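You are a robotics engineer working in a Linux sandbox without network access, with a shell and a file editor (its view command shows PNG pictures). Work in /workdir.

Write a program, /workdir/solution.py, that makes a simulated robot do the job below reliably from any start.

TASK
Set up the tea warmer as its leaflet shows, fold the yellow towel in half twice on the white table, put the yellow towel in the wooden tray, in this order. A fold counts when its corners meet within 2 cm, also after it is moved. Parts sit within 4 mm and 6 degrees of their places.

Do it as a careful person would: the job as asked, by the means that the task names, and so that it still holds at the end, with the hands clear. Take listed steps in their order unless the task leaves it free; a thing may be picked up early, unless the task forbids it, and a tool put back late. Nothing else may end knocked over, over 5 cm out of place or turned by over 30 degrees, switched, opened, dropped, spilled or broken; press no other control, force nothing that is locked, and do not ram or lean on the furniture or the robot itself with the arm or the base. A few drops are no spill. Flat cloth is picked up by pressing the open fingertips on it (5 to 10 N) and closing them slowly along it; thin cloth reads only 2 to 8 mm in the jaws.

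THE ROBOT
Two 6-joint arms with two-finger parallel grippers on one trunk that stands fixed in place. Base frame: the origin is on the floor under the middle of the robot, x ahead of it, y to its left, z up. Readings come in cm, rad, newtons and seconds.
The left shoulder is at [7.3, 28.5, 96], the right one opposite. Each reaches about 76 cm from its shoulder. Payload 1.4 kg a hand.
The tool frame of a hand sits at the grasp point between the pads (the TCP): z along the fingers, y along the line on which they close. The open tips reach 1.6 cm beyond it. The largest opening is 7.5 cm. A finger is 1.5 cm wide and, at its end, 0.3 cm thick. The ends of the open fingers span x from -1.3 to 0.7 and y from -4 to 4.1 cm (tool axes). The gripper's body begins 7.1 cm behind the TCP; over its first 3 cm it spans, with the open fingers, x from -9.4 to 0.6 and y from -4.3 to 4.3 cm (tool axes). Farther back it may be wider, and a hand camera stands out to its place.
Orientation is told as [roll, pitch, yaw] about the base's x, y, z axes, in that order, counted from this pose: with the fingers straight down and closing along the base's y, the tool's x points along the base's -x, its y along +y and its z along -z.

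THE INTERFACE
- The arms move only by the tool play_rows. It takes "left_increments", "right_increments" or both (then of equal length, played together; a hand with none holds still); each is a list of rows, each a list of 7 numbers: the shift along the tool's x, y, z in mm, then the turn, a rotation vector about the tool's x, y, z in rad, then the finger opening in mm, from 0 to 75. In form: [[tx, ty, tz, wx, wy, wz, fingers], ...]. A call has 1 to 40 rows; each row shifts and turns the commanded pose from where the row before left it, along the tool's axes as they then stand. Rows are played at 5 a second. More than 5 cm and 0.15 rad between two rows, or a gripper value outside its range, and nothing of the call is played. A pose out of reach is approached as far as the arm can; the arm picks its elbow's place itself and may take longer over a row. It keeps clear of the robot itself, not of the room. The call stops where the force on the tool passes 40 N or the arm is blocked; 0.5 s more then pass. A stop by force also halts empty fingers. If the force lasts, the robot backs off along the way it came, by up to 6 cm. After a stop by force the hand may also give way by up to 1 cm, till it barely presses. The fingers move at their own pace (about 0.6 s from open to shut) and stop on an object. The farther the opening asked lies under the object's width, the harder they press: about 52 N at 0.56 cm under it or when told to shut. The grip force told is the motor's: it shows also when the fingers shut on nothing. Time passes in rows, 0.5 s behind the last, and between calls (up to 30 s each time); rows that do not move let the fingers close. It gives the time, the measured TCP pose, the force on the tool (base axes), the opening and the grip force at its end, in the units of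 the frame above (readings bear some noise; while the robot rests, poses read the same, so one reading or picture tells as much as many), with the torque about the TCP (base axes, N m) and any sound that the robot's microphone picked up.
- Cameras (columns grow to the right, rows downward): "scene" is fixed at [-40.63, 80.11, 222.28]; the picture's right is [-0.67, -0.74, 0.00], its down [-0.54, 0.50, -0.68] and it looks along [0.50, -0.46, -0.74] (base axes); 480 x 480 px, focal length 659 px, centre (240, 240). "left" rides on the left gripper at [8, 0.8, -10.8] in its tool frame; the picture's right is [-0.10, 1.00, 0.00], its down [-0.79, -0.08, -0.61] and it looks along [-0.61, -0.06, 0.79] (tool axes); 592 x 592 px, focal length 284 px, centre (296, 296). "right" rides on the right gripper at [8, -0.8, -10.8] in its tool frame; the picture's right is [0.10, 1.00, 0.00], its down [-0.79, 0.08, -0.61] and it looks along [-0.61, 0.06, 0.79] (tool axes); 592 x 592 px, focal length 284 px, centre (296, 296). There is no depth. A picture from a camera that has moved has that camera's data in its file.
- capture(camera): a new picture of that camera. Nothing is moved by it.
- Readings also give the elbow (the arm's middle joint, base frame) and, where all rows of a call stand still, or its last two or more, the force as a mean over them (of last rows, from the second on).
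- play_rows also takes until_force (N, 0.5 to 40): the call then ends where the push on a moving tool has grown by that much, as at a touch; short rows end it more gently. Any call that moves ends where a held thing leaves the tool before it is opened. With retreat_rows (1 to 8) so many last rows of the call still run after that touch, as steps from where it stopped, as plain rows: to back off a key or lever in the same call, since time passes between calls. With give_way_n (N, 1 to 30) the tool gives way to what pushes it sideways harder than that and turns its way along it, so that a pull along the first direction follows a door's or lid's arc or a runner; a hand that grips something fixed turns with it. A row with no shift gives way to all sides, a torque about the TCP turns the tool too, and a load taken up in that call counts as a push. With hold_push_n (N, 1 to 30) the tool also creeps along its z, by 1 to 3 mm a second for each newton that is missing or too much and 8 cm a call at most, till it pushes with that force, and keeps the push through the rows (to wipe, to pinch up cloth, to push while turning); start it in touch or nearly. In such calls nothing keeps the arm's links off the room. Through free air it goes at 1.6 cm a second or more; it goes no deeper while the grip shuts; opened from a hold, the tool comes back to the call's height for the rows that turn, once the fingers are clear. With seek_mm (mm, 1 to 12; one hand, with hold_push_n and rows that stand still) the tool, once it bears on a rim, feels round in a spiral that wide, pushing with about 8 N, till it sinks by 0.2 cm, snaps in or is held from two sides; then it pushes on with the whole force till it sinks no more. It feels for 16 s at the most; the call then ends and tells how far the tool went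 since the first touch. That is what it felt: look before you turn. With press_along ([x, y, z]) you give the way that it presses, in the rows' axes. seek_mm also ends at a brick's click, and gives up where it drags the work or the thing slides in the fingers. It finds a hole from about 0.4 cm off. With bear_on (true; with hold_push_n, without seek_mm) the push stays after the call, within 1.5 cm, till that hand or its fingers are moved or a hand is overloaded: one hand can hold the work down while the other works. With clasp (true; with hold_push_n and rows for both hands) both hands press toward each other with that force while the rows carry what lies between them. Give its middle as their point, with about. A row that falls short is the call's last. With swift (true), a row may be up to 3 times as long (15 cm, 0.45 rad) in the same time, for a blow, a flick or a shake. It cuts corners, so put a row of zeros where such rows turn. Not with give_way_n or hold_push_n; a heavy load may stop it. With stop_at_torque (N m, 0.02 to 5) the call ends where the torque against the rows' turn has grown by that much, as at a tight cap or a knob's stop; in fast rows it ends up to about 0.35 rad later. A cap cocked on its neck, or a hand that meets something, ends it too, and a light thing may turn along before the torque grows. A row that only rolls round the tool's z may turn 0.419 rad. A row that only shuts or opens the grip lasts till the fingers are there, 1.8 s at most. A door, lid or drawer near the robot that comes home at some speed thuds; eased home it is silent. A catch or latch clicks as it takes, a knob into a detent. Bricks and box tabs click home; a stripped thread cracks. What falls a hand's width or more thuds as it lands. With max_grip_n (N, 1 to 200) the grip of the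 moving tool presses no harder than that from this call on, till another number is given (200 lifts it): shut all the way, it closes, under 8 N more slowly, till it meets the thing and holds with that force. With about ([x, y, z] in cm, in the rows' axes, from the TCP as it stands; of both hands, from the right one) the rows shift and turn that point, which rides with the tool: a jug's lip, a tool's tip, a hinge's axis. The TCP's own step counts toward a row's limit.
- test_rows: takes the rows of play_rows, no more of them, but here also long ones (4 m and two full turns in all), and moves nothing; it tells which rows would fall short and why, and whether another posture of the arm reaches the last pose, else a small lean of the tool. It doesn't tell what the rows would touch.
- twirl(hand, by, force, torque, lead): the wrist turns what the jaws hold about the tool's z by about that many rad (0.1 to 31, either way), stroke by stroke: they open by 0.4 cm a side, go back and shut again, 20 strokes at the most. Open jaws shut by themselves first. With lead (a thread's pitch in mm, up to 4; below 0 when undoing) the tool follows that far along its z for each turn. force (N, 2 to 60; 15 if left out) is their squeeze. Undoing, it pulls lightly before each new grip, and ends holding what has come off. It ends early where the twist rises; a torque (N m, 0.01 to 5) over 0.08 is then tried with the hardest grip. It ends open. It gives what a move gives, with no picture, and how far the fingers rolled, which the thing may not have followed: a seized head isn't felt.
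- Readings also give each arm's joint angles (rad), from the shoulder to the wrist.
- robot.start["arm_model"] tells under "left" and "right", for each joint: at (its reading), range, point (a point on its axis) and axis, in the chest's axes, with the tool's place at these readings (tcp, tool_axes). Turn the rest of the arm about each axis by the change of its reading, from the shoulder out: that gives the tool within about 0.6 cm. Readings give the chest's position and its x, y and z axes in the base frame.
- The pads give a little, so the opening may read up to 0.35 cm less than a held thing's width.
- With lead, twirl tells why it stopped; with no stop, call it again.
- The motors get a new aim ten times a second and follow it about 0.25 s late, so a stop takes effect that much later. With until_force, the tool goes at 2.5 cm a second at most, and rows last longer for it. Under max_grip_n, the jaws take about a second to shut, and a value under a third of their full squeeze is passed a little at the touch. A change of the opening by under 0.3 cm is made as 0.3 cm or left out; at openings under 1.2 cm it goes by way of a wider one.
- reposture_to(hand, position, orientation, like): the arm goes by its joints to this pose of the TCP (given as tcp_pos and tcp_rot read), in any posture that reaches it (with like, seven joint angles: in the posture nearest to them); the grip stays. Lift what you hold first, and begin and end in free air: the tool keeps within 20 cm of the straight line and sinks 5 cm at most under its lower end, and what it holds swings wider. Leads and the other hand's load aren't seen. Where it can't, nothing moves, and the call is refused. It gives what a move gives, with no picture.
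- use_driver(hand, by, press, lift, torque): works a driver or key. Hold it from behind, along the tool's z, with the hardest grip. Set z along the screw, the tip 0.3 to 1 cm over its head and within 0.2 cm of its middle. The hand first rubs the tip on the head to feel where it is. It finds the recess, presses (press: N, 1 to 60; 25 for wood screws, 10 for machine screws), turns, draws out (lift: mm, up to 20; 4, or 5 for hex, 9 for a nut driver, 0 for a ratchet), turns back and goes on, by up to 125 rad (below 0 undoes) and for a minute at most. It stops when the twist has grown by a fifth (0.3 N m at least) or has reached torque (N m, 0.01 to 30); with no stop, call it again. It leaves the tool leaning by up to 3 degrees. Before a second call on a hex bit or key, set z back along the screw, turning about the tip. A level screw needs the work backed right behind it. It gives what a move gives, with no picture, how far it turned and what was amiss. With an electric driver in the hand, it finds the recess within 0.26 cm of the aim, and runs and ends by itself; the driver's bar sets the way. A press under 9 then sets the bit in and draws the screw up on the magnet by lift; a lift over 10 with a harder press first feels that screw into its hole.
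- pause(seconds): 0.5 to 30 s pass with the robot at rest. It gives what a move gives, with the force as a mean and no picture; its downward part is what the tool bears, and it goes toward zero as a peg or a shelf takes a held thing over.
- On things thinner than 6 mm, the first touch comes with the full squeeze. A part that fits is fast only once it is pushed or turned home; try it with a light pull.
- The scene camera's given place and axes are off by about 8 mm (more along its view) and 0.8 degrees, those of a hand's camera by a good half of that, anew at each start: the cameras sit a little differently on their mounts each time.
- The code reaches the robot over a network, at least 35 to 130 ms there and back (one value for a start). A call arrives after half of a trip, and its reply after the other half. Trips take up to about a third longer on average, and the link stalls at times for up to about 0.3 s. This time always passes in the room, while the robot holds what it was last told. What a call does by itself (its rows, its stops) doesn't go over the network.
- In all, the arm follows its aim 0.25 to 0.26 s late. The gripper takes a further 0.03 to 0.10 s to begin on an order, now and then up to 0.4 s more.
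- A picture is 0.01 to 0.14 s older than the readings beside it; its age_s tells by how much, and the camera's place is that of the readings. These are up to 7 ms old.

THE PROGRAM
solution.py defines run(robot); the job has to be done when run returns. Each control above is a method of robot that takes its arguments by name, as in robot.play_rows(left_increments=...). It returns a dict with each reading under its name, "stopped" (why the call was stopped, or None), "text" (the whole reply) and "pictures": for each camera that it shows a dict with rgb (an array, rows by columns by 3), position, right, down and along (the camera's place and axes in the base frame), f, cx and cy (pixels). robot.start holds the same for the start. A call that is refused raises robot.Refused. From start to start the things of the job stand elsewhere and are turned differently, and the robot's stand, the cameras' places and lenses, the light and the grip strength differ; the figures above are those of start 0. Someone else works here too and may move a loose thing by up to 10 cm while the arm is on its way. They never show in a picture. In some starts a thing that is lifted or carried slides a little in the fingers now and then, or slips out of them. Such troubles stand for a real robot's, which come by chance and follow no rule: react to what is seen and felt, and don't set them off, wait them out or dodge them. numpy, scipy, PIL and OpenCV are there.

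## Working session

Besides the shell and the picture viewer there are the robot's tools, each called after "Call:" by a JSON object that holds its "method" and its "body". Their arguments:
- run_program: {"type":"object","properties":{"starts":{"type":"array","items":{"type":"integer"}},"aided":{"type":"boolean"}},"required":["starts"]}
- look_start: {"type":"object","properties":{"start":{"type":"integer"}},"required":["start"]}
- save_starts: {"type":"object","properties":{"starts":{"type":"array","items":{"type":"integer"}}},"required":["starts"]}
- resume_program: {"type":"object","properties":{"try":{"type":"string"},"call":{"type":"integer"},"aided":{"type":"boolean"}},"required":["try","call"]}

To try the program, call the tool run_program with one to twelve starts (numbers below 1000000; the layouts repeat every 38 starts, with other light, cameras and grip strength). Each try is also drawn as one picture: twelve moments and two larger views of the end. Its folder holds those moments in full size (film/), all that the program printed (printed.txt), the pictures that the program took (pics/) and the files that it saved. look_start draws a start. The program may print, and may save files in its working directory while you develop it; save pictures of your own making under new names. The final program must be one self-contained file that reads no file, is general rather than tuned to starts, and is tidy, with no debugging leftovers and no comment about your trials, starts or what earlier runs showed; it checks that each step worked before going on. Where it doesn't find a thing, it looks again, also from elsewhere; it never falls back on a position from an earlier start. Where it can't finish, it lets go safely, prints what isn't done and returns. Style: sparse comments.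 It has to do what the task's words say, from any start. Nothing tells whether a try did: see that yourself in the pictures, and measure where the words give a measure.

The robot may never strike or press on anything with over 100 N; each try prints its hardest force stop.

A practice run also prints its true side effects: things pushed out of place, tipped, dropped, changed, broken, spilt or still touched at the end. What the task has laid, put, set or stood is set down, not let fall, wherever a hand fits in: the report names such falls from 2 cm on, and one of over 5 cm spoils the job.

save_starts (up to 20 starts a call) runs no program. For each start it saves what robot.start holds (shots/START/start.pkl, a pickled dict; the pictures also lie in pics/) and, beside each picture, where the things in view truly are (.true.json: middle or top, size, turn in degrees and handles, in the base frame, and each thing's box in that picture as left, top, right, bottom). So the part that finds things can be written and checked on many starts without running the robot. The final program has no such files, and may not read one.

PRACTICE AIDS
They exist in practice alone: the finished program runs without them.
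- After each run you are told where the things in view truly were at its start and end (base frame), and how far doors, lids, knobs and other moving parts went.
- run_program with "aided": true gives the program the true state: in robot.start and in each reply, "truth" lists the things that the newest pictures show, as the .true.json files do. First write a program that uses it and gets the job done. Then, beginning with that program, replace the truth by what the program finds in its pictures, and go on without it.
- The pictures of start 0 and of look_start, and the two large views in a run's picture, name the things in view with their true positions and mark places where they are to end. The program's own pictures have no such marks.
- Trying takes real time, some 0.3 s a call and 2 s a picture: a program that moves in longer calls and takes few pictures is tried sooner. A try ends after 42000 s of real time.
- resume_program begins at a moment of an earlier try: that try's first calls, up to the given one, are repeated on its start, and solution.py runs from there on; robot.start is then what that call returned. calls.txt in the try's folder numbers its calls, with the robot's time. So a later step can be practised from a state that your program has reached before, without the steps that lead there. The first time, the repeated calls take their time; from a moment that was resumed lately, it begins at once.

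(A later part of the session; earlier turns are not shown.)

Call:
{"method": "run_program", "body": {"starts": [45,55,56,57,58,60,62,65,66,67,68,71], "aided": true}}

```text
start 45: the program ran to its end; ended at 529 s after 374 calls; force stops 0; side effects: none; picture: runs/096_start45/film.png
truly, at the start (base frame, cm): green tea warmer middle [54.0, -29.5, 76.5], turned -45.0 degrees; tealight middle [40.4, -34.7, 74.8], turned -84.0 degrees; cross grate middle [37.4, -41.7, 74.6], turned -49.0 degrees; green teapot middle [53.9, -52.0, 78.4], turned 180.0 degrees; ginger piece middle [41.1, -42.0, 74.8], turned -104.0 degrees; steel infuser middle [53.3, -40.9, 77.0], turned -92.0 degrees; blooming tea ball middle [36.7, -24.9, 76.0], turned -88.0 degrees; green teapot lid middle [52.3, -63.1, 75.9], turned 96.0 degrees; yellow towel middle [51.5, -2.1, 74.1], its own corners [[35.4, 16.2, 74.2], [36.6, -20.0, 74.3], [66.7, -19.9, 74.1], [65.5, 16.4, 74.1]], 100% lying open; white table top [56.5, -13.0, 74.0], turned -90.0 degrees; towel tray top [46.8, 27.5, 74.5], turned 0.0 degrees; little dish middle [36.7, -24.9, 74.6], turned -88.0 degrees; wooden tray middle [46.8, 27.5, 75.2], turned 0.0 degrees
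truly, at the end (base frame, cm): green tea warmer middle [54.0, -29.5, 76.5], turned -45.0 degrees; tealight middle [54.1, -29.4, 75.4], turned -44.0 degrees; cross grate middle [54.0, -29.5, 78.8], turned -45.0 degrees; green teapot middle [54.0, -29.5, 83.8], turned -134.0 degrees; green teapot lid middle [54.3, -29.4, 89.6], turned 116.0 degrees; yellow towel middle [47.7, 27.7, 75.0], its own corners [[39.6, 19.9, 75.2], [39.3, 20.5, 74.6], [38.8, 20.6, 74.7], [39.7, 20.6, 75.0]], 27% lying open; white table top [56.5, -13.0, 74.0], turned -90.0 degrees; towel tray top [46.8, 27.3, 74.5], turned 0.0 degrees; little dish middle [36.7, -24.9, 74.6], turned -88.0 degrees; wooden tray middle [46.8, 27.3, 75.2], turned 0.0 degrees

start 55: the program ran to its end; ended at 357 s after 311 calls; force stops 0; side effects: none; picture: runs/096_start55/film.png
truly, at the start (base frame, cm): green tea warmer middle [49.0, -24.5, 76.5], turned -45.0 degrees; tealight middle [36.2, -28.6, 74.8], turned -100.0 degrees; cross grate middle [31.8, -36.2, 74.6], turned -49.0 degrees; green teapot middle [48.9, -47.0, 78.4], turned 180.0 degrees; ginger piece middle [40.6, -36.6, 74.8], turned -94.0 degrees; steel infuser middle [48.0, -35.9, 77.0], turned -90.0 degrees; blooming tea ball middle [34.3, -20.2, 76.0], turned -91.0 degrees; green teapot lid middle [34.2, -53.6, 75.9], turned -82.0 degrees; yellow towel middle [46.5, 2.9, 74.1], its own corners [[30.4, 21.2, 74.2], [31.6, -15.0, 74.3], [61.7, -14.9, 74.1], [60.5, 21.4, 74.1]], 100% lying open; white table top [51.5, -8.0, 74.0], turned -90.0 degrees; towel tray top [49.0, 33.2, 74.5], turned 2.0 degrees; little dish middle [34.3, -20.2, 74.6], turned -91.0 degrees; lower tree half middle [40.5, -76.1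, 78.7], turned -90.0 degrees; gingerbread roof middle [26.5, -80.5, 75.2], turned 0.0 degrees; gingerbread fence middle [35.5, -80.5, 76.9], turned -90.0 degrees; gingerbread wall middle [45.5, -80.5, 78.4], turned -90.0 degrees
truly, at the end (base frame, cm): green tea warmer middle [49.0, -24.5, 76.5], turned -45.0 degrees; tealight middle [49.1, -24.6, 75.4], turned -140.0 degrees; cross grate middle [49.1, -24.5, 78.8], turned -45.0 degrees; green teapot middle [49.0, -24.6, 83.8], turned -134.0 degrees; ginger piece middle [48.9, -24.5, 80.7], turned -113.0 degrees; steel infuser middle [49.4, -24.4, 85.4], turned -41.0 degrees; blooming tea ball middle [49.1, -24.6, 84.4], turned -91.0 degrees; green teapot lid middle [49.5, -24.3, 89.6], turned -58.0 degrees; yellow towel middle [46.5, 2.9, 74.1], its own corners [[30.4, 21.2, 74.2], [31.6, -15.0, 74.3], [61.7, -14.9, 74.1], [60.5, 21.4, 74.1]], 100% lying open; white table top [51.5, -8.0, 74.0], turned -90.0 degrees; towel tray top [49.0, 33.2, 74.5], turned 2.0 degrees; little dish middle [34.3, -20.2, 74.6], turned -91.0 degrees; wooden tray middle [49.0, 33.2, 75.2], turned 2.0 degrees; lower tree half middle [40.5, -76.1, 78.7], turned -90.0 degrees; teapot leaflet middle [68.9, -38.0, 85.4], turned -90.0 degrees
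Stopped: cannot find the lid. Not done: set up the tea warmer; fold the towel in half; fold it in half again; put the towel in the tray; make sure that the tea warmer still stands.

start 56: the program ran to its end; ended at 545 s after 410 calls; force stops 0; side effects: none; picture: runs/096_start56/film.png
truly, at the start (base frame, cm): green tea warmer middle [54.0, -29.5, 76.5], turned -45.0 degrees; tealight middle [38.1, -34.3, 74.8], turned -101.0 degrees; cross grate middle [38.2, -42.5, 74.6], turned -43.0 degrees; green teapot middle [53.9, -52.0, 78.4], turned 180.0 degrees; ginger piece middle [39.4, -62.1, 74.8], turned -1.0 degrees; steel infuser middle [52.6, -41.0, 77.0], turned -89.0 degrees; blooming tea ball middle [37.0, -25.7, 76.0], turned -99.0 degrees; green teapot lid middle [48.6, -63.3, 75.9], turned 177.0 degrees; yellow towel middle [51.5, -2.1, 74.1], its own corners [[35.4, 16.2, 74.2], [36.6, -20.0, 74.3], [66.7, -19.9, 74.1], [65.5, 16.4, 74.1]], 100% lying open; white table top [56.5, -13.0, 74.0], turned -90.0 degrees; towel tray top [53.9, 28.2, 74.5], turned 1.0 degrees; little dish middle [37.0, -25.7, 74.6], turned -99.0 degrees; wooden tray middle [53.9, 28.2, 75.2], turned 1.0 degrees
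truly, at the end (base frame, cm): green tea warmer middle [54.0, -29.5, 76.5], turned -45.0 degrees; tealight middle [54.0, -29.5, 75.4], turned -101.0 degrees; cross grate middle [54.0, -29.5, 78.8], turned -45.0 degrees; green teapot middle [53.8, -29.6, 83.8], turned -134.0 degrees; green teapot lid middle [54.1, -29.5, 89.6], turned -163.0 degrees; yellow towel middle [52.6, 28.4, 74.9], its own corners [[44.5, 20.2, 75.2], [44.5, 20.8, 74.6], [43.8, 21.1, 74.8], [44.5, 21.1, 75.0]], 27% lying open; white table top [56.5, -13.0, 74.0], turned -90.0 degrees; towel tray top [53.8, 28.2, 74.5], turned 1.0 degrees; little dish middle [37.0, -25.7, 74.6], turned -99.0 degrees; wooden tray middle [53.8, 28.2, 75.2], turned 1.0 degrees

start 57: the program ran to its end; ended at 538 s after 387 calls; force stops 0; side effects: none; picture: runs/096_start57/film.png
truly, at the start (base frame, cm): green tea warmer middle [49.0, -24.5, 76.5], turned -45.0 degrees; tealight middle [48.2, -57.1, 74.8], turned 160.0 degrees; cross grate middle [32.6, -38.3, 74.6], turned -41.0 degrees; green teapot middle [48.9, -47.0, 78.4], turned 180.0 degrees; ginger piece middle [35.4, -28.5, 74.8], turned -111.0 degrees; steel infuser middle [48.2, -36.3, 77.0], turned -94.0 degrees; blooming tea ball middle [30.7, -19.0, 76.0], turned -80.0 degrees; green teapot lid middle [33.0, -53.8, 75.9], turned -116.0 degrees; yellow towel middle [46.5, 2.9, 74.1], its own corners [[30.4, 21.2, 74.2], [31.6, -15.0, 74.3], [61.7, -14.9, 74.1], [60.5, 21.4, 74.1]], 100% lying open; white table top [51.5, -8.0, 74.0], turned -90.0 degrees; towel tray top [45.4, 33.3, 74.5], turned 2.0 degrees; little dish middle [30.7, -19.0, 74.6], turned -80.0 degrees; wooden tray middle [45.4, 33.3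, 75.2], turned 2.0 degrees; teapot leaflet middle [68.9, -38.0, 85.4], turned -90.0 degrees
truly, at the end (base frame, cm): green tea warmer middle [49.0, -24.5, 76.5], turned -45.0 degrees; tealight middle [48.9, -24.4, 75.4], turned -150.0 degrees; cross grate middle [49.0, -24.5, 78.8], turned -45.0 degrees; green teapot middle [48.9, -24.7, 83.8], turned -134.0 degrees; green teapot lid middle [49.2, -24.3, 89.6], turned -96.0 degrees; yellow towel middle [44.3, 33.9, 75.1], its own corners [[36.3, 25.9, 75.3], [36.7, 26.2, 74.6], [35.6, 26.7, 74.8], [36.6, 26.5, 75.0]], 27% lying open; white table top [51.5, -8.0, 74.0], turned -90.0 degrees; towel tray top [45.4, 33.2, 74.5], turned 2.0 degrees; wooden tray middle [45.4, 33.2, 75.2], turned 2.0 degrees; little dish middle [30.7, -19.0, 74.6], turned -80.0 degrees; lower tree half middle [40.5, -76.1, 78.7], turned -90.0 degrees; teapot leaflet middle [68.9, -38.0, 85.4], turned -90.0 degrees

start 58: the program ran to its end; ended at 552 s after 396 calls; force stops 0; side effects: none; picture: runs/096_start58/film.png
truly, at the start (base frame, cm): green tea warmer middle [49.0, -24.5, 76.5], turned -45.0 degrees; tealight middle [35.3, -28.1, 74.8], turned -85.0 degrees; cross grate middle [33.1, -36.5, 74.6], turned -46.0 degrees; green teapot middle [48.5, -47.7, 78.4], turned 175.0 degrees; ginger piece middle [28.9, -22.1, 74.8], turned -73.0 degrees; steel infuser middle [48.0, -35.5, 77.0], turned -90.0 degrees; blooming tea ball middle [35.6, -18.7, 76.0], turned -88.0 degrees; green teapot lid middle [31.8, -56.0, 75.9], turned -143.0 degrees; yellow towel middle [46.5, 2.9, 74.1], its own corners [[30.4, 21.2, 74.2], [31.6, -15.0, 74.3], [61.7, -14.9, 74.1], [60.5, 21.4, 74.1]], 100%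 lying open; white table top [51.5, -8.0, 74.0], turned -90.0 degrees; towel tray top [45.2, 33.5, 74.5], turned 1.0 degrees; little dish middle [35.6, -18.7, 74.6], turned -88.0 degrees; wooden tray middle [45.2, 33.5, 75.2], turned 1.0 degrees; teapot leaflet middle [68.9, -38.0, 85.4], turned -90.0 degrees
truly, at the end (base frame, cm): green tea warmer middle [49.0, -24.5, 76.5], turned -45.0 degrees; tealight middle [49.0, -24.5, 75.4], turned -75.0 degrees; cross grate middle [49.0, -24.5, 78.8], turned -45.0 degrees; green teapot middle [48.9, -24.5, 83.8], turned -135.0 degrees; green teapot lid middle [49.4, -24.3, 89.6], turned -124.0 degrees; yellow towel middle [44.4, 33.8, 74.9], its own corners [[35.8, 26.2, 75.3], [37.6, 25.8, 74.6], [36.6, 25.9, 74.7], [36.4, 25.7, 75.1]], 27% lying open; white table top [51.5, -8.0, 74.0], turned -90.0 degrees; towel tray top [45.3, 33.7, 74.5], turned 0.0 degrees; wooden tray middle [45.3, 33.7, 75.2], turned 0.0 degrees; little dish middle [35.6, -18.7, 74.6], turned -88.0 degrees; lower tree half middle [40.5, -76.1, 78.7], turned -90.0 degrees; teapot leaflet middle [68.9, -38.0, 85.4], turned -90.0 degrees
Stopped: the teapot has shifted. Not done: make sure that the tea warmer still stands.

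start 60: the program ran to its end; ended at 594 s after 444 calls; force stops 0; side effects: none; picture: runs/096_start60/film.png
truly, at the start (base frame, cm): green tea warmer middle [54.0, -19.5, 76.5], turned -45.0 degrees; tealight middle [41.2, -23.5, 74.8], turned -73.0 degrees; cross grate middle [39.0, -33.0, 74.6], turned -45.0 degrees; green teapot middle [51.4, -41.4, 78.4], turned -178.0 degrees; ginger piece middle [34.4, -24.6, 74.8], turned -89.0 degrees; steel infuser middle [53.0, -30.5, 77.0], turned -90.0 degrees; blooming tea ball middle [36.2, -15.0, 76.0], turned -100.0 degrees; green teapot lid middle [35.4, -53.2, 75.9], turned -179.0 degrees; yellow towel middle [51.5, 7.9, 74.1], its own corners [[35.4, 26.2, 74.2], [36.6, -10.0, 74.3], [66.7, -9.9, 74.1], [65.5, 26.4, 74.1]], 100% lying open; white table top [56.5, -3.0, 74.0], turned -90.0 degrees; towel tray top [51.6, 38.5, 74.5], turned -1.0 degrees; little dish middle [36.2, -15.0, 74.6], turned -100.0 degrees; gingerbread roof middle [31.5, -75.5, 75.2], turned 0.0 degrees; lower tree half middle [45.5, -71.1, 78.7], turned -90.0 degrees; gingerbread fence middle [40.5, -75.5, 76.9], turned -90.0 degrees; gingerbread wall middle [50.5, -75.5, 78.4], turned -90.0 degrees
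truly, at the end (base frame, cm): green tea warmer middle [54.0, -19.5, 76.5], turned -45.0 degrees; cross grate middle [54.0, -19.6, 78.8], turned -45.0 degrees; green teapot middle [53.8, -19.6, 83.8], turned -134.0 degrees; green teapot lid middle [54.1, -19.2, 89.6], turned -159.0 degrees; yellow towel middle [52.1, 39.2, 75.0], its own corners [[44.7, 30.1, 75.3], [45.4, 30.8, 74.6], [44.7, 30.8, 74.7], [45.0, 31.0, 74.9]], 26% lying open; white table top [56.5, -3.0, 74.0], turned -90.0 degrees; towel tray top [51.6, 38.3, 74.5], turned -1.0 degrees; wooden tray middle [51.6, 38.3, 75.2], turned -1.0 degrees; little dish middle [36.2, -15.0, 74.6], turned -100.0 degrees; lower tree half middle [45.5, -71.1, 78.7], turned -90.0 degrees; gingerbread roof middle [31.5, -75.5, 75.2], turned 0.0 degrees; gingerbread fence middle [40.5, -75.5, 76.9], turned -90.0 degrees

start 62: the program ran to its end; ended at 582 s after 439 calls; force stops 0; side effects: none; picture: runs/096_start62/film.png
truly, at the start (base frame, cm): green tea warmer middle [54.0, -24.5, 76.5], turned -45.0 degrees; tealight middle [40.3, -31.9, 74.8], turned -88.0 degrees; cross grate middle [38.0, -37.1, 74.6], turned -47.0 degrees; green teapot middle [52.9, -51.2, 78.4], turned -175.0 degrees; ginger piece middle [46.3, -40.3, 74.8], turned -57.0 degrees; steel infuser middle [58.0, -35.8, 77.0], turned -92.0 degrees; blooming tea ball middle [38.8, -18.8, 76.0], turned -90.0 degrees; green teapot lid middle [36.1, -55.4, 75.9], turned 52.0 degrees; yellow towel middle [51.5, 2.9, 74.1], its own corners [[35.4, 21.2, 74.2], [36.6, -15.0, 74.3], [66.7, -14.9, 74.1], [65.5, 21.4, 74.1]], 100% lying open; white table top [56.5, -8.0, 74.0], turned -90.0 degrees; towel tray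 top [53.1, 32.9, 74.5], turned -2.0 degrees; little dish middle [38.8, -18.8, 74.6], turned -90.0 degrees; gingerbread roof middle [31.5, -80.5, 75.2], turned 0.0 degrees; lower tree half middle [45.5, -76.1, 78.7], turned -90.0 degrees; gingerbread fence middle [40.5, -80.5, 76.9], turned -90.0 degrees; wooden tray middle [53.1, 32.9, 75.2], turned -2.0 degrees
truly, at the end (base frame, cm): green tea warmer middle [54.0, -24.5, 76.5], turned -45.0 degrees; cross grate middle [53.9, -24.5, 78.8], turned -45.0 degrees; green teapot middle [54.0, -24.6, 83.8], turned -133.0 degrees; green teapot lid middle [54.2, -24.4, 89.6], turned 72.0 degrees; yellow towel middle [53.0, 34.2, 75.0], its own corners [[44.1, 27.5, 75.3], [45.0, 26.8, 74.6], [44.2, 27.0, 74.7], [44.6, 26.8, 75.1]], 27% lying open; white table top [56.5, -8.0, 74.0], turned -90.0 degrees; towel tray top [53.1, 32.9, 74.5], turned -2.0 degrees; little dish middle [38.8, -18.8, 74.6], turned -90.0 degrees; wooden tray middle [53.1, 32.9, 75.2], turned -2.0 degrees

start 65: the program ran to its end; ended at 527 s after 377 calls; force stops 0; side effects: none; picture: runs/096_start65/film.png
truly, at the start (base frame, cm): green tea warmer middle [49.0, -19.5, 76.5], turned -45.0 degrees; tealight middle [36.9, -22.6, 74.8], turned -83.0 degrees; cross grate middle [32.0, -32.7, 74.6], turned -44.0 degrees; green teapot middle [48.9, -42.0, 78.4], turned 180.0 degrees; ginger piece middle [37.0, -16.4, 74.8], turned -102.0 degrees; steel infuser middle [48.5, -31.3, 77.0], turned -97.0 degrees; blooming tea ball middle [30.8, -15.3, 76.0], turned -84.0 degrees; green teapot lid middle [32.8, -49.8, 75.9], turned 138.0 degrees; yellow towel middle [46.5, 7.9, 74.1], its own corners [[30.4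, 26.2, 74.2], [31.6, -10.0, 74.3], [61.7, -9.9, 74.1], [60.5, 26.4, 74.1]], 100% lying open; white table top [51.5, -3.0, 74.0], turned -90.0 degrees; towel tray top [43.4, 37.8, 74.5], turned 0.0 degrees; little dish middle [30.8, -15.3, 74.6], turned -84.0 degrees; wooden tray middle [43.4, 37.8, 75.2], turned 0.0 degrees
truly, at the end (base frame, cm): green tea warmer middle [49.0, -19.5, 76.5], turned -45.0 degrees; tealight middle [48.9, -19.5, 75.4], turned -83.0 degrees; cross grate middle [49.0, -19.5, 78.8], turned -45.0 degrees; green teapot middle [48.9, -19.5, 83.8], turned -135.0 degrees; green teapot lid middle [49.1, -19.6, 89.6], turned 168.0 degrees; yellow towel middle [42.8, 38.1, 75.0], its own corners [[34.7, 30.1, 75.2], [34.8, 30.5, 74.6], [34.0, 30.8, 74.8], [35.1, 30.8, 75.0]], 26% lying open; white table top [51.5, -3.0, 74.0], turned -90.0 degrees; towel tray top [43.4, 37.8, 74.5], turned 0.0 degrees; wooden tray middle [43.4, 37.8, 75.2], turned 0.0 degrees; little dish middle [30.8, -15.3, 74.6], turned -84.0 degrees; lower tree half middle [40.5, -71.1, 78.7], turned -90.0 degrees; gingerbread fence middle [35.5, -75.5, 76.9], turned -90.0 degrees; gingerbread roof middle [26.5, -75.5, 75.2], turned 0.0 degrees; gingerbread wall middle [45.5, -75.5, 78.4], turned -90.0 degrees

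start 66: the program ran to its end; ended at 504 s after 381 calls; force stops 0; side effects: none; picture: runs/096_start66/film.png
truly, at the start (base frame, cm): green tea warmer middle [52.1, -23.1, 76.5], turned -2.0 degrees; tealight middle [39.2, -28.3, 74.8], turned -104.0 degrees; cross grate middle [33.0, -36.8, 74.6], turned -38.0 degrees; green teapot middle [48.8, -46.8, 78.4], turned -179.0 degrees; ginger piece middle [40.3, -22.8, 74.8], turned -74.0 degrees; steel infuser middle [48.6, -35.1, 77.0], turned -87.0 degrees; blooming tea ball middle [32.7, -19.6, 76.0], turned -103.0 degrees; green teapot lid middle [33.0, -54.1, 75.9], turned -5.0 degrees; yellow towel middle [46.5, 2.9, 74.1], its own corners [[30.4, 21.2, 74.2], [31.6, -15.0, 74.3], [61.7, -14.9, 74.1], [60.5, 21.4, 74.1]], 100% lying open; white table top [51.5, -8.0, 74.0], turned -90.0 degrees; towel tray top [46.7, 33.0, 74.5], turned 2.0 degrees; little dish middle [32.7, -19.6, 74.6], turned -103.0 degrees; teapot leaflet middle [68.9, -38.0, 85.4], turned -90.0 degrees; wooden tray middle [46.7, 33.0, 75.2], turned 2.0 degrees
truly, at the end (base frame, cm): green tea warmer middle [52.1, -23.1, 76.5], turned -2.0 degrees; cross grate middle [52.2, -23.0, 78.8], turned -2.0 degrees; green teapot middle [52.1, -23.0, 83.8], turned 177.0 degrees; green teapot lid middle [52.3, -23.0, 89.6], turned 16.0 degrees; yellow towel middle [46.0, 33.1, 74.9], its own corners [[38.1, 25.1, 75.4], [38.2, 25.6, 74.6], [37.6, 25.7, 74.7], [38.3, 24.6, 75.1]], 28% lying open; white table top [51.5, -8.0, 74.0], turned -90.0 degrees; towel tray top [46.7, 32.8, 74.5], turned 2.0 degrees; wooden tray middle [46.7, 32.8, 75.2], turned 2.0 degrees; little dish middle [32.7, -19.6, 74.6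], turned -103.0 degrees; lower tree half middle [40.5, -76.1, 78.7], turned -90.0 degrees; teapot leaflet middle [68.9, -38.0, 85.4], turned -90.0 degrees

start 67: the program ran to its end; ended at 560 s after 417 calls; force stops 0; side effects: none; picture: runs/096_start67/film.png
truly, at the start (base frame, cm): green tea warmer middle [54.0, -29.5, 76.5], turned -45.0 degrees; tealight middle [42.4, -33.3, 74.8], turned -89.0 degrees; cross grate middle [37.3, -46.4, 74.6], turned -50.0 degrees; green teapot middle [53.1, -51.0, 78.4], turned -179.0 degrees; ginger piece middle [35.5, -33.1, 74.8], turned -79.0 degrees; steel infuser middle [53.0, -40.5, 77.0], turned -90.0 degrees; blooming tea ball middle [39.5, -25.6, 76.0], turned -80.0 degrees; green teapot lid middle [44.0, -62.5, 75.9], turned 76.0 degrees; yellow towel middle [51.5, -2.1, 74.1], its own corners [[35.4, 16.2, 74.2], [36.6, -20.0, 74.3], [66.7, -19.9, 74.1], [65.5, 16.4, 74.1]], 100% lying open; towel tray top [50.3, 27.9, 74.5], turned 3.0 degrees; little dish middle [39.5, -25.6, 74.6], turned -80.0 degrees; wooden tray middle [50.3, 27.9, 75.2], turned 3.0 degrees; gingerbread roof middle [31.5, -85.5, 75.2], turned 0.0 degrees
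truly, at the end (base frame, cm): green tea warmer middle [54.0, -29.5, 76.5], turned -45.0 degrees; tealight middle [54.0, -29.5, 75.4], turned -89.0 degrees; cross grate middle [54.0, -29.6, 78.8], turned -45.0 degrees; green teapot middle [53.9, -29.6, 83.8], turned -135.0 degrees; green teapot lid middle [54.0, -29.6, 89.6], turned 97.0 degrees; yellow towel middle [50.3, 27.2, 75.0], its own corners [[42.2, 19.8, 75.4], [42.8, 19.1, 74.6], [42.0, 19.3, 74.8], [42.6, 19.2, 75.1]], 27% lying open; white table top [56.5, -13.0, 74.0], turned -90.0 degrees; towel tray top [50.3, 27.9, 74.5], turned 3.0 degrees; little dish middle [39.5, -25.6, 74.6], turned -80.0 degrees; wooden tray middle [50.3, 27.9, 75.2], turned 3.0 degrees

start 68: the program ran to its end; ended at 629 s after 472 calls; force stops 0; side effects: none; picture: runs/096_start68/film.png
truly, at the start (base frame, cm): green tea warmer middle [49.0, -19.5, 76.5], turned -45.0 degrees; tealight middle [33.4, -22.6, 74.8], turned -79.0 degrees; cross grate middle [32.4, -33.0, 74.6], turned -41.0 degrees; green teapot middle [47.8, -41.3, 78.4], turned 179.0 degrees; ginger piece middle [28.1, -53.4, 74.8], turned -91.0 degrees; steel infuser middle [48.0, -30.5, 77.0], turned -90.0 degrees; blooming tea ball middle [31.5, -15.1, 76.0], turned -93.0 degrees; green teapot lid middle [36.4, -52.5, 75.9], turned -166.0 degrees; yellow towel middle [46.5, 7.9, 74.1], its own corners [[30.4, 26.2, 74.2], [31.6, -10.0, 74.3], [61.7, -9.9, 74.1], [60.5, 26.4, 74.1]], 100% lying open; white table top [51.5, -3.0, 74.0], turned -90.0 degrees; towel tray top [46.5, 38.5, 74.5], turned 0.0 degrees; little dish middle [31.5, -15.1, 74.6], turned -93.0 degrees; lower tree half middle [40.5, -71.1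, 78.7], turned -90.0 degrees; gingerbread roof middle [26.5, -75.5, 75.2], turned 0.0 degrees; gingerbread fence middle [35.5, -75.5, 76.9], turned -90.0 degrees; gingerbread wall middle [45.5, -75.5, 78.4], turned -90.0 degrees
truly, at the end (base frame, cm): green tea warmer middle [49.0, -19.5, 76.5], turned -45.0 degrees; tealight middle [49.1, -19.4, 75.4], turned -80.0 degrees; cross grate middle [49.0, -19.5, 78.8], turned -45.0 degrees; green teapot middle [49.0, -19.5, 83.8], turned -134.0 degrees; green teapot lid middle [49.2, -19.4, 89.6], turned -136.0 degrees; yellow towel middle [46.6, 39.2, 75.0], its own corners [[39.0, 31.1, 75.3], [39.1, 31.0, 74.6], [38.6, 31.1, 74.8], [39.3, 31.4, 75.0]], 27% lying open; white table top [51.5, -3.0, 74.0], turned -90.0 degrees; towel tray top [46.5, 38.6, 74.5], turned 0.0 degrees; wooden tray middle [46.5, 38.6, 75.2], turned 0.0 degrees; little dish middle [31.5, -15.1, 74.6], turned -93.0 degrees; lower tree half middle [40.5, -71.1, 78.7], turned -90.0 degrees; gingerbread fence middle [35.5, -75.5, 76.9], turned -90.0 degrees; gingerbread roof middle [26.5, -75.5, 75.2], turned 0.0 degrees

start 71: the program ran to its end; ended at 559 s after 421 calls; force stops 0; side effects: none; picture: runs/096_start71/film.png
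truly, at the start (base frame, cm): green tea warmer middle [44.0, -19.5, 76.5], turned -45.0 degrees; tealight middle [31.3, -23.0, 74.8], turned -83.0 degrees; cross grate middle [27.5, -31.6, 74.6], turned -39.0 degrees; green teapot middle [43.9, -43.6, 78.4], turned -179.0 degrees; ginger piece middle [28.3, -28.0, 74.8], turned -85.0 degrees; steel infuser middle [47.1, -32.3, 77.0], turned -87.0 degrees; blooming tea ball middle [27.4, -15.0, 76.0], turned -101.0 degrees; green teapot lid middle [28.3, -50.4, 75.9], turned -84.0 degrees; yellow towel middle [41.5, 7.9, 74.1], its own corners [[25.4, 26.2, 74.2], [26.6, -10.0, 74.3], [56.7, -9.9, 74.1], [55.5, 26.4, 74.1]], 100% lying open; white table top [46.5, -3.0, 74.0], turned -90.0 degrees; towel tray top [41.5, 38.5, 74.5], turned 0.0 degrees; little dish middle [27.4, -15.0, 74.6], turned -101.0 degrees; wooden tray middle [41.5, 38.5, 75.2], turned 0.0 degrees; teapot leaflet middle [63.9, -33.0, 85.4], turned -90.0 degrees
truly, at the end (base frame, cm): green tea warmer middle [44.0, -19.5, 76.5], turned -45.0 degrees; tealight middle [44.0, -19.5, 75.4], turned -123.0 degrees; cross grate middle [44.0, -19.6, 78.8], turned 45.0 degrees; green teapot middle [43.9, -19.5, 83.8], turned -135.0 degrees; steel infuser middle [44.2, -19.2, 85.4], turned -77.0 degrees; green teapot lid middle [44.3, -19.1, 89.6], turned -54.0 degrees; yellow towel middle [42.8, 38.2, 75.0], its own corners [[34.5, 30.0, 75.2], [34.6, 31.2, 74.6], [34.0, 31.4, 74.7], [34.6, 31.0, 75.0]], 27% lying open; white table top [46.5, -3.0, 74.0], turned -90.0 degrees; towel tray top [41.5, 38.2, 74.5], turned 1.0 degrees; wooden tray middle [41.5, 38.2, 75.2], turned 1.0 degrees; little dish middle [27.4, -15.0, 74.6], turned -101.0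 degrees; lower tree half middle [35.5, -71.1, 78.7], turned -90.0 degrees; teapot leaflet middle [63.9, -33.0, 85.4], turned -90.0 degrees; gingerbread fence middle [30.5, -75.5, 76.9], turned -90.0 degrees; gingerbread wall middle [40.5, -75.5, 78.4], turned -90.0 degrees; biscuit rack middle [38.0, -75.5, 74.8], turned -90.0 degrees
```

```bash
cd /workdir; for d in runs/096_*; do echo "== $d"; grep -hE "^RESULT (fold1|fold2|end|overhang)|^!|SLIPPED|LOST|doubt|Failed" $d/dev.txt | grep -v "^RESULT ends" | sed 's/^RESULT //; s/  */ /g; s/\[ /[/g; s/ \]/]/g' | cut -c1-130;  grep -h "^TRUTH" $d/dev.txt | tail -1 | cut -c1-330; done
```

```text
== runs/096_start45
fold1 # 282 0-3 [-0.1 0.8 -1.8] 1-2 [-0.2 0.6] top 3.9
 doubt {'warmer': np.float64(0.75), 'grate': np.float64(0.75), 'teapot': np.float64(0.58), 'lid': np.float64(0.22), 'tray': np.flo
overhang 3.9 3.28 [-1.4 0.85] 8 0.61 back 7.3
fold2 # 322 0-3 [-0.1 -0.1 0.3] 1-2 [-0.2 0.6] flap [0.25 0.55] max 1.1 top 3.3
end # 366 0-3 [-0.1 -0.7 0.2] 1-2 [0.5 -0.1] flap [0.6 -0.3] max 1.2 top 3.9
TRUTH teali:0.1,0.1,0.0 | grate:0.0,0.0,-0.0 y0 | teapo:0.1,0.1,-0.0 y1 | ginge:0.1,0.0,0.0 | infus:0.2,0.0,0.0 | ball:0.1,0.0,0.3 | lid:0.3,0.1,0.1
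== runs/096_start55
 SLIPPED lid [-15.43 -28.89 1.72 0. 0.9]
! unseen lid
! not seated lid
 doubt {'warmer': np.float64(0.22), 'grate': np.float64(0.88), 'teapot': np.float64(0.76), 'lid': np.float64(0.29)}
 LOST lid [49.29 -24.32] None
 raise Failed('cannot find the ' + ', '.join(thing.name for thing in self.missing()))
<run_path>.Failed: cannot find the lid
TRUTH teali:0.1,-0.1,0.0 | grate:0.0,0.0,-0.0 y0 | teapo:0.1,-0.1,-0.0 y1 | ginge:-0.1,0.0,0.0 | infus:0.3,0.1,0.0 | ball:0.0,-0.1,0.3 t1
== runs/096_start56
 SLIPPED grate [-15.71 -13.27 4.69 1.98 0.06]
fold1 # 327 0-3 [-0.1 1.4 -1.8] 1-2 [0.1 0.7] top 3.9
overhang 3.9 4.69 [-1.5 -0.65] 0 0.64 back 6.6
fold2 # 355 0-3 [0.1 -0.2 0.3] 1-2 [0.1 0.7] flap [0.3 0.35] max 1.0 top 3.0
end # 402 0-3 [0. -0.9 0.2] 1-2 [0.7 -0.3] flap [0.35 -0.3] max 1.2 top 3.0
TRUTH teali:0.0,0.0,0.0 | grate:0.0,0.0,-0.0 y0 | teapo:-0.1,0.0,-0.0 y1 | ginge:-1.6,0.1,0.0 | infus:0.1,0.2,0.0 | ball:-0.4,0.1,0.3 t4 | lid:0.1,0.0,0.1
== runs/096_start57
fold1 # 297 0-3 [-0.3 0.2 -2.2] 1-2 [0.5 0.8] top 3.2
overhang 3.9 4.86 [-1. -0.8] 2 0.5 back 7.0
fold2 # 335 0-3 [-0.2 -0.5 0.2] 1-2 [0.5 0.9] flap [0.45 0.5] max 1.5 top 2.8
end # 379 0-3 [-0.3 -0.6 0.3] 1-2 [1.1 -0.5] flap [0.3 -0.25] max 1.2 top 4.1
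TRUTH teali:-0.1,0.1,0.0 | grate:0.0,0.0,-0.0 y0 | teapo:0.0,-0.1,-0.0 y1 | ginge:-0.1,-0.2,0.0 | infus:0.1,0.0,0.0 | ball:0.1,-0.1,0.3 t1 | lid:0.2,0.2,0.1
== runs/096_start58
 LOST lid [32.14 -56.32] [37.64 -56.5]
! unseen lid
fold1 # 302 0-3 [0.1 1.1 -2.2] 1-2 [-0.6 0.7] top 4.0
overhang 3.9 4.3 [1.65 -0.25] 5 0.77 back 6.6
fold2 # 339 0-3 [-0.3 -0.6 0.3] 1-2 [-0.6 0.6] flap [0.55 -0.6] max 1.6 top 2.6
end # 391 0-3 [-0.6 0.5 0.2] 1-2 [1. -0.1] flap [-1. 0.1] max 2.0 top 2.8
 raise Failed('the %s has shifted' % name)
<run_path>.Failed: the teapot has shifted
TRUTH teali:0.0,0.0,0.0 | grate:0.0,0.0,-0.0 y0 | teapo:0.0,0.1,-0.0 y0 | ginge:0.1,-0.1,0.0 | infus:0.3,0.3,0.0 | ball:0.2,0.2,0.3 t5 | lid:0.4,0.2,0.1
== runs/096_start60
 SLIPPED teapot [-0.45 -21.15 5.8 -39.49 4.61]
 SLIPPED ginger [-2.82 -0.73 10.94 0. 0.3]
 doubt {'warmer': np.float64(0.28), 'teapot': np.float64(0.32), 'lid': np.float64(0.78), 'infuser': np.float64(0.51)}
fold1 # 345 0-3 [-0.1 1.7 -2.1] 1-2 [-0.3 0.6] top 3.9
overhang 3.9 4.2 [1.75 -0.25] 4 0.74 back 7.1
fold2 # 388 0-3 [-0.2 -0.8 0.4] 1-2 [-0.2 0.6] flap [0.1 -0.3] max 1.3 top 2.9
end # 436 0-3 [-0.3 -0.9 0.4] 1-2 [0.7 0.] flap [-0.2 -0.25] max 1.2 top 2.8
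TRUTH teali:0.1,-0.1,0.0 | grate:0.0,-0.1,-0.0 y0 | teapo:-0.1,0.0,-0.0 y1 | ginge:-0.1,0.1,0.0 | infus:0.0,0.2,0.0 | ball:0.2,0.1,0.3 t2 | lid:0.1,0.3,0.1
== runs/096_start62
fold1 # 337 0-3 [0. 0.2 -1.5] 1-2 [-0.1 0.4] top 3.1
overhang 3.9 2.64 [1.3 1.45] 6 0.62 back 6.6
fold2 # 375 0-3 [-0.2 -0.2 0.3] 1-2 [-0.1 0.6] flap [0.15 0.] max 0.9 top 3.1
end # 431 0-3 [-0.5 0.7 0.2] 1-2 [0.8 -0.2] flap [-0.25 0.25] max 1.3 top 3.6
TRUTH teali:0.0,0.0,0.0 | grate:-0.1,0.0,-0.0 y0 | teapo:0.1,0.0,-0.0 y2 | ginge:1.6,0.1,0.0 | infus:0.1,0.0,0.0 | ball:-0.2,-0.2,0.3 t1 | lid:0.2,0.1,0.1
== runs/096_start65
fold1 # 288 0-3 [0.1 0.2 -1.6] 1-2 [0.2 0.6] top 3.2
overhang 3.9 4.22 [-1.5 -0.05] 6 0.75 back 6.7
fold2 # 326 0-3 [0.1 -0.6 0.3] 1-2 [0.2 0.6] flap [0.35 0.5] max 1.2 top 2.7
end # 369 0-3 [-0.4 -0.7 0.2] 1-2 [0.8 -0.3] flap [0.5 -0.2] max 1.1 top 3.3
TRUTH teali:-0.1,0.0,0.0 | grate:0.0,0.0,-0.0 y0 | teapo:0.0,0.1,-0.0 y0 | ginge:1.2,-0.3,0.3 t85 | infus:0.1,-0.2,0.0 | ball:-0.2,-0.1,0.3 t4 | lid:0.1,-0.1,0.1
== runs/096_start66
 LOST teapot [48.97 -46.84] [48.97 -46.84]
fold1 # 291 0-3 [-0.2 0.5 -2.2] 1-2 [-0.3 0.4] top 3.6
overhang 3.9 4.38 [-1.3 -0.35] 4 0.71 back 7.0
fold2 # 328 0-3 [-0.2 0. 0.3] 1-2 [-0.2 0.5] flap [1.1 0.45] max 1.4 top 2.8
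end # 373 0-3 [-0.2 0.5 0.3] 1-2 [0.6 -0.1] flap [0.3 -0.8] max 1.4 top 3.3
TRUTH teali:0.0,0.1,0.0 | grate:0.1,0.1,-0.0 y0 | teapo:0.2,0.1,-0.0 y-1 | ginge:-0.1,0.0,0.0 | infus:0.2,0.0,0.0 | ball:0.0,0.0,0.3 t8 | lid:0.2,0.1,0.1
== runs/096_start67
fold1 # 336 0-3 [-0.2 0.9 -1.8] 1-2 [0.1 0.7] top 3.9
overhang 3.9 4.55 [0.4 -0.45] -6 0.6 back 6.6
fold2 # 364 0-3 [-0.3 -0.2 0.3] 1-2 [0.1 0.7] flap [0. 0.15] max 0.9 top 2.9
end # 409 0-3 [-0.4 0.6 0.3] 1-2 [0.8 -0.2] flap [0. 0.3] max 1.2 top 3.4
TRUTH teali:0.0,0.0,0.0 | grate:0.0,-0.1,-0.0 y0 | teapo:0.0,0.0,-0.0 y0 | ginge:0.2,0.1,0.0 | infus:0.0,0.0,0.0 | ball:0.0,-0.1,0.3 | lid:0.0,-0.1,0.1
== runs/096_start68
fold1 # 378 0-3 [-0.5 1.2 -2.] 1-2 [-0.1 0.5] top 3.8
overhang 3.9 4.56 [1.55 -0.6] 6 0.62 back 6.8
fold2 # 418 0-3 [-0.6 -0.5 0.2] 1-2 [0. 0.6] flap [0.1 0.45] max 1.2 top 2.7
end # 464 0-3 [-0.3 -0.3 0.3] 1-2 [0.5 -0.1] flap [0.3 0.2] max 0.8 top 3.7
TRUTH teali:0.1,0.1,0.0 | grate:0.0,0.0,-0.0 y0 | teapo:0.1,0.1,-0.0 y1 | ginge:0.0,0.0,0.0 | infus:0.1,0.2,0.0 | ball:-0.2,0.2,0.3 t1 | lid:0.2,0.1,0.1
== runs/096_start71
 LOST ginger [28.15 -28.09] [28.28 -30.91]
 LOST ginger [28.29 -30.91] [28.84 -37.91]
 SLIPPED ginger [-15.29 -18.62 6.79 0. 0.35]
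fold1 # 329 0-3 [-0.1 0.6 -2.2] 1-2 [-0.1 0.5] top 3.1
overhang 3.9 4.36 [1.6 -0.25] 6 0.68 back 6.7
fold2 # 367 0-3 [0. -0.7 0.4] 1-2 [-0.1 0.6] flap [0.45 0.15] max 1.1 top 2.5
end # 413 0-3 [-0.1 -1. 0.2] 1-2 [0.6 -0.2] flap [0.25 -0.8] max 1.6 top 2.9
TRUTH teali:0.0,0.0,0.0 | grate:0.0,-0.1,-0.0 y0 | teapo:0.0,0.1,-0.0 y0 | ginge:-0.2,-0.1,0.0 t180 | infus:0.2,0.3,0.0 | ball:0.1,0.2,0.3 t2 | lid:0.3,0.4,0.1
```

```bash
cd /workdir && sed -n 60,181p src/b_shapes.py | cut -c1-200; grep -n "def log_truth" -A22 dev/rec.py
```

```text
    return np.c_[u * r + z * UP, np.cross(UP, u), u, np.tile(channel, (len(u), 1))]


def stroke(a, b, outward, channel):
    points = np.linspace(a, b, int(norm(b - a) / GRAIN) + 2)
    return np.c_[points, np.tile(np.r_[unit(b - a), outward, channel], (len(points), 1))]


class Thing:
    """A rigid part. Its pose is that of its bottom centre, in the world or in the hand that holds it."""

    def __init__(self, name, colour, outlined, plain=(), marks=(), symmetry=0, cut=None):
        self.name, self.colour, self.outlined, self.symmetry = name, colour, outlined, symmetry
        self.cut = cut or (lambda X, margin: np.zeros(len(X), bool))
        self.marks = np.vstack([np.zeros((0, 12)), *marks])
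        cloud = np.vstack([points.reshape(-1, 3) for points, _ in (*outlined, *plain)])
        self.cloud = thinned(cloud[~self.cut(cloud, 0.0)], 0.1)
        self.radius, self.height = norm(self.cloud[:, :2], axis=1).max(), self.cloud[:, 2].max()
        self.tree = cKDTree(thinned(self.cloud, 0.2))
        self.pose, self.holder = None, None
        self.covered = self.fixed = False

    @property
    def place(self):
        return self.pose if self.holder is None else self.holder.pose @ self.pose

    def edges(self, eye, surfaces=None):
        """Rows of point, normal across the line of sight, and colour channel (zero on an outline)."""
        rows = []
        for points, normals in self.outlined[:surfaces]:
            facing = np.einsum('ijk,ijk->ij', normals, eye - points)
            for a, b in ((np.s_[:-1], np.s_[1:]), (np.s_[:, :-1], np.s_[:, 1:])):
                flips = facing[a] * facing[b] < 0
                w = (facing[a][flips] / (facing[a][flips] - facing[b][flips]))[:, None]
                p, n = (v[a][flips] * (1 - w) + v[b][flips] * w for v in (points, normals))
                rows.append(np.c_[p, unit(n), 0 * p][~self.cut(p, 0.3)])
        p, tangent, outward, channel = np.split(self.marks, 4, axis=1)
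        n = unit(np.cross(tangent, eye - p))
        rows.append(np.c_[p, n * np.sign((n * outward).sum(1))[:, None], channel])
        return np.vstack(rows)


def thinned(cloud, size):
    return cloud[np.unique(np.round(cloud / size).astype(np.int64) @ [1, 1 << 12, 1 << 24], return_index=True)[1]]


def all_things():
    def notches(X, margin):
        glossy_side = (abs(X[:, 2] - 2.5) < 2.1) & (margin > 0)
        return glossy_side | (abs(X[:, :2]).min(1) < 0.52 + margin) & (X[:, 2] > 4.2) & (norm(X[:, :2], axis=1) > 5)

    def underside(X, margin):
        return (X[:, 2] < 2.0) & (margin > 0)

    def joints(X, margin):
        return (abs(X[:, :2]).min(1) < 0.4 + margin) & (abs(norm(X[:, :2], axis=1) - 2.4) < margin)

    def tray_corners(X, margin):
        return (abs(X[:, :2]) > np.array([13.5, 10.5]) - 6 * margin).all(1)

    quarters = [(heading(yaw), heading(yaw + 90)) for yaw in (0, 90, 180, 270)]
    rim = ring(5.59, 5.0, DARK)
    notch_sides = [stroke(u * 5.68 + v * s * 0.52 + 5 * UP, u * 6.04 + v * s * 0.52 + 5 * UP, v * s, EITHER)
                   for u, v in quarters for s in (1, -1)]
    ball = [(1.6 * np.sin(a), 1.6 * (1 - np.cos(a))) for a in np.linspace(0, np.pi, 17)]
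    things = [
        Thing('warmer', 'green', [lathe([(0, 0), (5.9, 0), (6.19, 0.25), (6.2, 4.8), (6.13, 5), (5.59, 5)])],
              [lathe([(5.59, 5), (5.59, 0.6), (2.36, 0.6), (2.36, 1), (2.11, 1), (2.11, 0.6), (0, 0.6)])],
              [rim[~notches(rim[:, :3], 0.3)], *notch_sides], 90, notches),
        Thing('grate', 'black', [lathe([(1.6, 0), (2.32, 0), (2.32, 1.15), (1.6, 1.15), (1.6, 0), (1.61, 0)]),
                                 *(bar(yaw, 2.3, 6.6, 0.385, 1.15) for yaw in (0, 90, 180, 270))], (), (), 90, joints),
        Thing('teapot', 'green',
              [lathe([(0, 0), (3.66, 0), (5.0, 1), (5.62, 2), (5.76, 3), (5.75, 4), (5.64, 5), (5.32, 6), (4.67, 7),
                      (3.56, 8), (3.15, 8.2), (3.28, 8.3), (3.28, 8.8), (2.94, 8.8)]),
               tube([(4.9, 6.9, 0.55), (7.6, 7.1, 0.55), (8.7, 6.4, 0.55), (9.0, 5, 0.55), (8.7, 3.7, 0.55),
                     (7.9, 3.1, 0.55), (5.8, 2.4, 0.55)]),
               tube([(-5.5, 3.5, 1.02), (-7.3, 5.1, 0.8), (-8.1, 7, 0.6), (-8.95, 8.3, 0.47)])],
              [lathe([(2.94, 8.8), (2.94, 8)]), lathe([(3.5, 0.5), (0, 0.5)])], [ring(2.94, 8.8, DARK)], 360, underside),
        Thing('lid', 'green',
              [lathe([(2.2, 0.8), (3.29, 0.8), (3.29, 1.0), (2.0, 1.85), (0.65, 2.4)]),
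               lathe([(0.65, 2.4), (0.65, 2.65), (1.12, 2.95), (1.12, 3.35), (0.6, 3.8), (0, 3.8)])],
              [lathe([(0, 0), (2.2, 0), (2.2, 0.8)])]),
        Thing('tealight', 'yellow', [], [lathe([(0, 0), (1.9, 0), (1.9, 1.6), (0, 1.6)])], [ring(1.82, 1.56, YELLOW)]),
        Thing('ball', 'olive', [lathe(ball)]),
        Thing('ginger', 'yellow', [lathe([(0, 0), (0.9, 0), (1.07, 0.5), (1.06, 1.1), (0.88, 1.6), (0, 1.6)])]),
        Thing('infuser', 'grey', [],
              [lathe([(0, 0), (2.63, 0), (2.63, 5.8), (3.2, 5.8), (3.2, 6), (2.53, 6), (2.53, 0.15), (0, 0.15)])],
              [ring(2.53, 6, DARK), ring(3.19, 6, EITHER)]),
        Thing('tray', 'brown', [tray_wall(yaw, *sizes) for yaw, sizes in zip((0, 90, 180, 270), [(13.5, 10.5), (10.5, 13.5)] * 2)],
              [(block((-13, -10, 0.5), (13, 10, 0.5), 0.15), None)], (), 180, tray_corners),
        Thing('dish', 'white', [], [lathe([(0, 0), (1.8, 0), (3.0, 1.1), (1.5, 0.4), (0, 0.4)])]),
    ]
    return {thing.name: thing for thing in things}


# One finger, in the tool frame: x, distance outward from the gripping face, z.
FINGER_OUTLINE = np.array([[0.74, 2.38, -5.2], [0.69, 0.76, -1.2], [0.68, 0.28, 1.55], [0.59, 0.01, 1.52],
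                           [-0.7, -0.02, 1.26], [-4.86, 0.22, -3.5]])


def finger_cloud(step):
    rows = []
    for z in np.arange(1.55, -7.2, -step):
        far = np.interp(z, [-7.2, -3.5, 1.26, 1.55], [-8.0, -4.86, -0.7, 0.55])
        thick = np.interp(z, [-7.2, -5.2, -1.2, 1.55], [2.8, 2.38, 0.76, 0.28])
        for x in np.linspace(0.7, far, int((0.7 - far) / step) + 2):
            rows += [(x, t, z) for t in np.linspace(0, thick, int(thick / step) + 2)]
    return np.array(rows)


def block(low, high, step=0.8):
    axes = [np.linspace(a, b, int((b - a) / step) + 2) for a, b in zip(low, high)]
    grid = np.stack(np.meshgrid(*axes), -1).reshape(-1, 3)
    return grid[(np.isclose(grid, low) | np.isclose(grid, high)).any(1)]


FINGER, COARSE_FINGER = finger_cloud(0.15), finger_cloud(0.5)
HAND_BODY = np.vstack([block((-9.4, -4.6, -10.5), (0.6, 4.6, -7.1), 1.2), block((0.6, -2.6, -14.5), (10.6, 2.6, -9.0), 1.2)])


def both_fingers(finger, opening):
    return np.vstack([(finger + [0, opening / 2, 0]) * [1, s, 1] for s in (1, -1)])
44:def log_truth(robot, worker):
45-    T = {_NAMES[n]: t for n, t in robot.truth.items() if n in _NAMES}
46-    if 'warmer' in T:
47-        w = np.array(T['warmer']['centre']); out = []
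48-        for n, z in dict(tealight=-1.1, grate=2.3, teapot=7.3, ginger=4.2, infuser=8.9, ball=7.6, lid=13.0).items():
49-            if n in T:
50-                d = np.array(T[n]['centre']) - w - [0, 0, z] - (.18 * heading(T[n]['yaw']) if n == 'teapot' else 0)
51-                if norm(d[:2]) < 5: out.append(f"{n[:5]}:{d[0]:.1f},{d[1]:.1f},{d[2]:.1f}" + (f" y{wrap(T[n]['yaw'] - T['warmer']['yaw'], 90):.0f}" if n in ('grate', 'teapot') else '') + (f" t{T[n]['tilt']}" if T[n]['tilt'] else ''))
52-        log('TRUTH', ' | '.join(out))
53-def save_state(worker, name='state.pkl'):
54-    keys = ('errors', 'mount', 'white', 'opening', 'held')
55-    pickle.dump(dict(n=worker.robot.n, start={k: v for k, v in worker.robot.start.items() if k != 'pictures'}, cov=worker.world.cov, corners=getattr(worker, 'corners', None), keep=getattr(worker, 'keep', None), arms=[{k: getattr(a, k) for k in keys} for a in worker.arms], things={n: t.pose for n, t in worker.things.items()}), open(name, 'wb'))
56-    log('STATE', name, 'call', worker.robot.n)
57-def load_state(robot, path):
58-    import base64, zlib; S = pickle.loads(zlib.decompress(base64.b64decode(path))); now = robot.start; robot.start = S['start']
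59-    worker = Worker(robot); worker.world.cov = S['cov']; worker.corners = S.get('corners'); worker.keep = S.get('keep')
60-    for a, d in zip(worker.arms, S['arms']):
61-        a.__dict__.update(d)
62-        if a.side + '_tcp_pos' in now: a.read(now)
63-    for n, T in S['things'].items(): worker.things[n].pose = T
64-    robot.start = dict(S['start'], **now); robot.n = S['n']
65-    return worker
```

```bash
cd /workdir && for s in 55 58 71; do echo "=== $s"; awk '/== step infuser/,/== step ball/' runs/096_start$s/dev.txt | grep -E "hover|down|PLACED|TRUTH|plan|gripped" | sed 's/  */ /g' | cut -c1-220; awk '/== step lid/,/STATE/' runs/096_start$s/dev.txt | grep -E "hover|down|PLACED|TRUTH|plan|gripped|^!" | sed 's/  */ /g'| cut -c1-220; done
```

```text
=== 55
 plan infuser 8.36 [-50. 0. 5.] 
 gripped 6.21
 hover [ 0.24 -0.06 6.86 0. 0.55]
 hover [0.01 0.1 6.25 0. 0.44]
 hover [0.05 0.16 6.16 0. 0.21]
 hover [ 0.12 -0.03 6.15 0. 0.18]
 down [ 0.19 -0.02 0.89 0. 0.94] drop 0.7000000000000001 None
 PLACED infuser [0.1 0.1 0.23 0. 0.55]
TRUTH teali:0.1,-0.1,0.0 | grate:0.0,0.0,-0.0 y0 | teapo:0.1,-0.1,-0.0 y1 | ginge:-0.1,0.0,0.0 | infus:0.3,0.1,0.0
 plan lid 9.78 [-20. 0. 15.] 
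 gripped 2.07
 plan lid 9.78 [-20. 0. 15.] 
 gripped 2.1
 hover [ 0.04 -0.23 2.69 0. 8.78]
 hover [-0.03 -0.02 1.29 0. 0.14]
 down [-0.09 -0.04 1.2 0. 0.51] drop 0.0 stopped in row 5 (right hand): the force on the tool changed by as much as was asked; the commanded pose now lies on the row's line, as far along as the tool got
 hover [-0.02 -0.08 1.69 0. 0.69]
 hover [ 0.06 -0.07 1.11 0. 0.49]
 down [ 0. -0.09 1.16 0. 0.41] drop 0.0 stopped in row 5 (right hand): the force on the tool changed by as much as was asked; the commanded pose now lies on the row's line, as far along as the tool got
 hover [-0.01 0.16 1.55 0. 1. ]
 hover [-0.01 0.19 1.35 0. 0.99]
 hover [-0.11 -0.04 1.1 0. 0.68]
 hover [-0.05 0.04 1. 0. 0.69]
 down [-0.01 0.12 0.31 0. 5.43] drop 0.0 None
 hover [-0.05 0.07 0.22 0. 1.47]
 down [0.02 0. 0.1 0. 0.14] drop 0.0 None
! unseen lid
 PLACED lid [ 0.21 -0.01 0.01 0. 4.53]
! not seated lid
 plan lid 9.83 [ 0. 0. 15.] 
=== 58
 plan infuser 8.51 [-50. 0. 5.] 
 gripped 6.23
 hover [0.24 0.03 7.63 0. 0.85]
 hover [0.22 0.12 6.38 0. 0.04]
 hover [0.07 0.05 6.2 0. 0.19]
 down [0.1 0.06 0.89 0. 0.87] drop 0.30000000000000004 None
 PLACED infuser [0.17 0.24 0.2 0. 0.45]
TRUTH teali:0.0,0.0,0.0 | grate:0.0,0.0,-0.0 y0 | teapo:0.0,0.1,-0.0 y0 | ginge:0.1,-0.1,0.0 | infus:0.3,0.3,0.0
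 plan lid 9.76 [-20. 0. 15.] 
 plan lid 9.78 [-20. 0. 15.] 
 gripped 2.09
 hover [0.03 0.09 1.9 0. 0.29]
 hover [-0.01 -0.12 1.25 0. 0.35]
 hover [-0.02 -0.01 1.15 0. 0.33]
 down [0.13 0.02 0.04 0. 0.2 ] drop 0.0 None
! unseen lid
 PLACED lid [0.06 0.03 0.05 0. 0.8 ]
TRUTH teali:0.0,0.0,0.0 | grate:0.0,0.0,-0.0 y0 | teapo:0.0,0.1,-0.0 y0 | ginge:0.1,-0.1,0.0 | infus:0.3,0.3,0.0 | ball:0.2,0.2,0.3 t5 | lid:0.4,0.2,0.1
TRUTH teali:0.0,0.0,0.0 | grate:0.0,0.0,-0.0 y0 | teapo:0.0,0.1,-0.0 y0 | ginge:0.1,-0.1,0.0 | infus:0.3,0.3,0.0 | ball:0.2,0.2,0.3 t5 | lid:0.4,0.2,0.1
=== 71
 plan infuser 9.8 [ 0. 10. 15.] 
 gripped 6.29
 hover [0.19 0.03 6.98 0. 0.09]
 hover [0.02 0.06 6.19 0. 0.21]
 down [0.12 0.08 0.79 0. 0.18] drop 0.30000000000000004 None
 PLACED infuser [0.01 0.08 0.11 0. 0.41]
TRUTH teali:0.0,0.0,0.0 | grate:0.0,-0.1,-0.0 y0 | teapo:0.0,0.1,-0.0 y0 | ginge:-0.2,-0.1,0.0 t180 | infus:0.1,0.3,0.0
 plan lid 9.77 [-20. 10. 15.] 
 gripped 2.07
 hover [ 0.12 -0.01 1.91 0. 0.68]
 hover [-0.01 0.02 1.25 0. 0.35]
 down [0.11 0.05 0.11 0. 0.35] drop 0.0 None
 PLACED lid [0.18 0.08 0.04 0. 0.43]
TRUTH teali:0.0,0.0,0.0 | grate:0.0,-0.1,-0.0 y0 | teapo:0.0,0.1,-0.0 y0 | ginge:-0.2,-0.1,0.0 t180 | infus:0.2,0.3,0.0 | ball:0.1,0.2,0.3 t2 | lid:0.3,0.4,0.1
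TRUTH teali:0.0,0.0,0.0 | grate:0.0,-0.1,-0.0 y0 | teapo:0.0,0.1,-0.0 y0 | ginge:-0.2,-0.1,0.0 t180 | infus:0.2,0.3,0.0 | ball:0.1,0.2,0.3 t2 | lid:0.3,0.4,0.1
```

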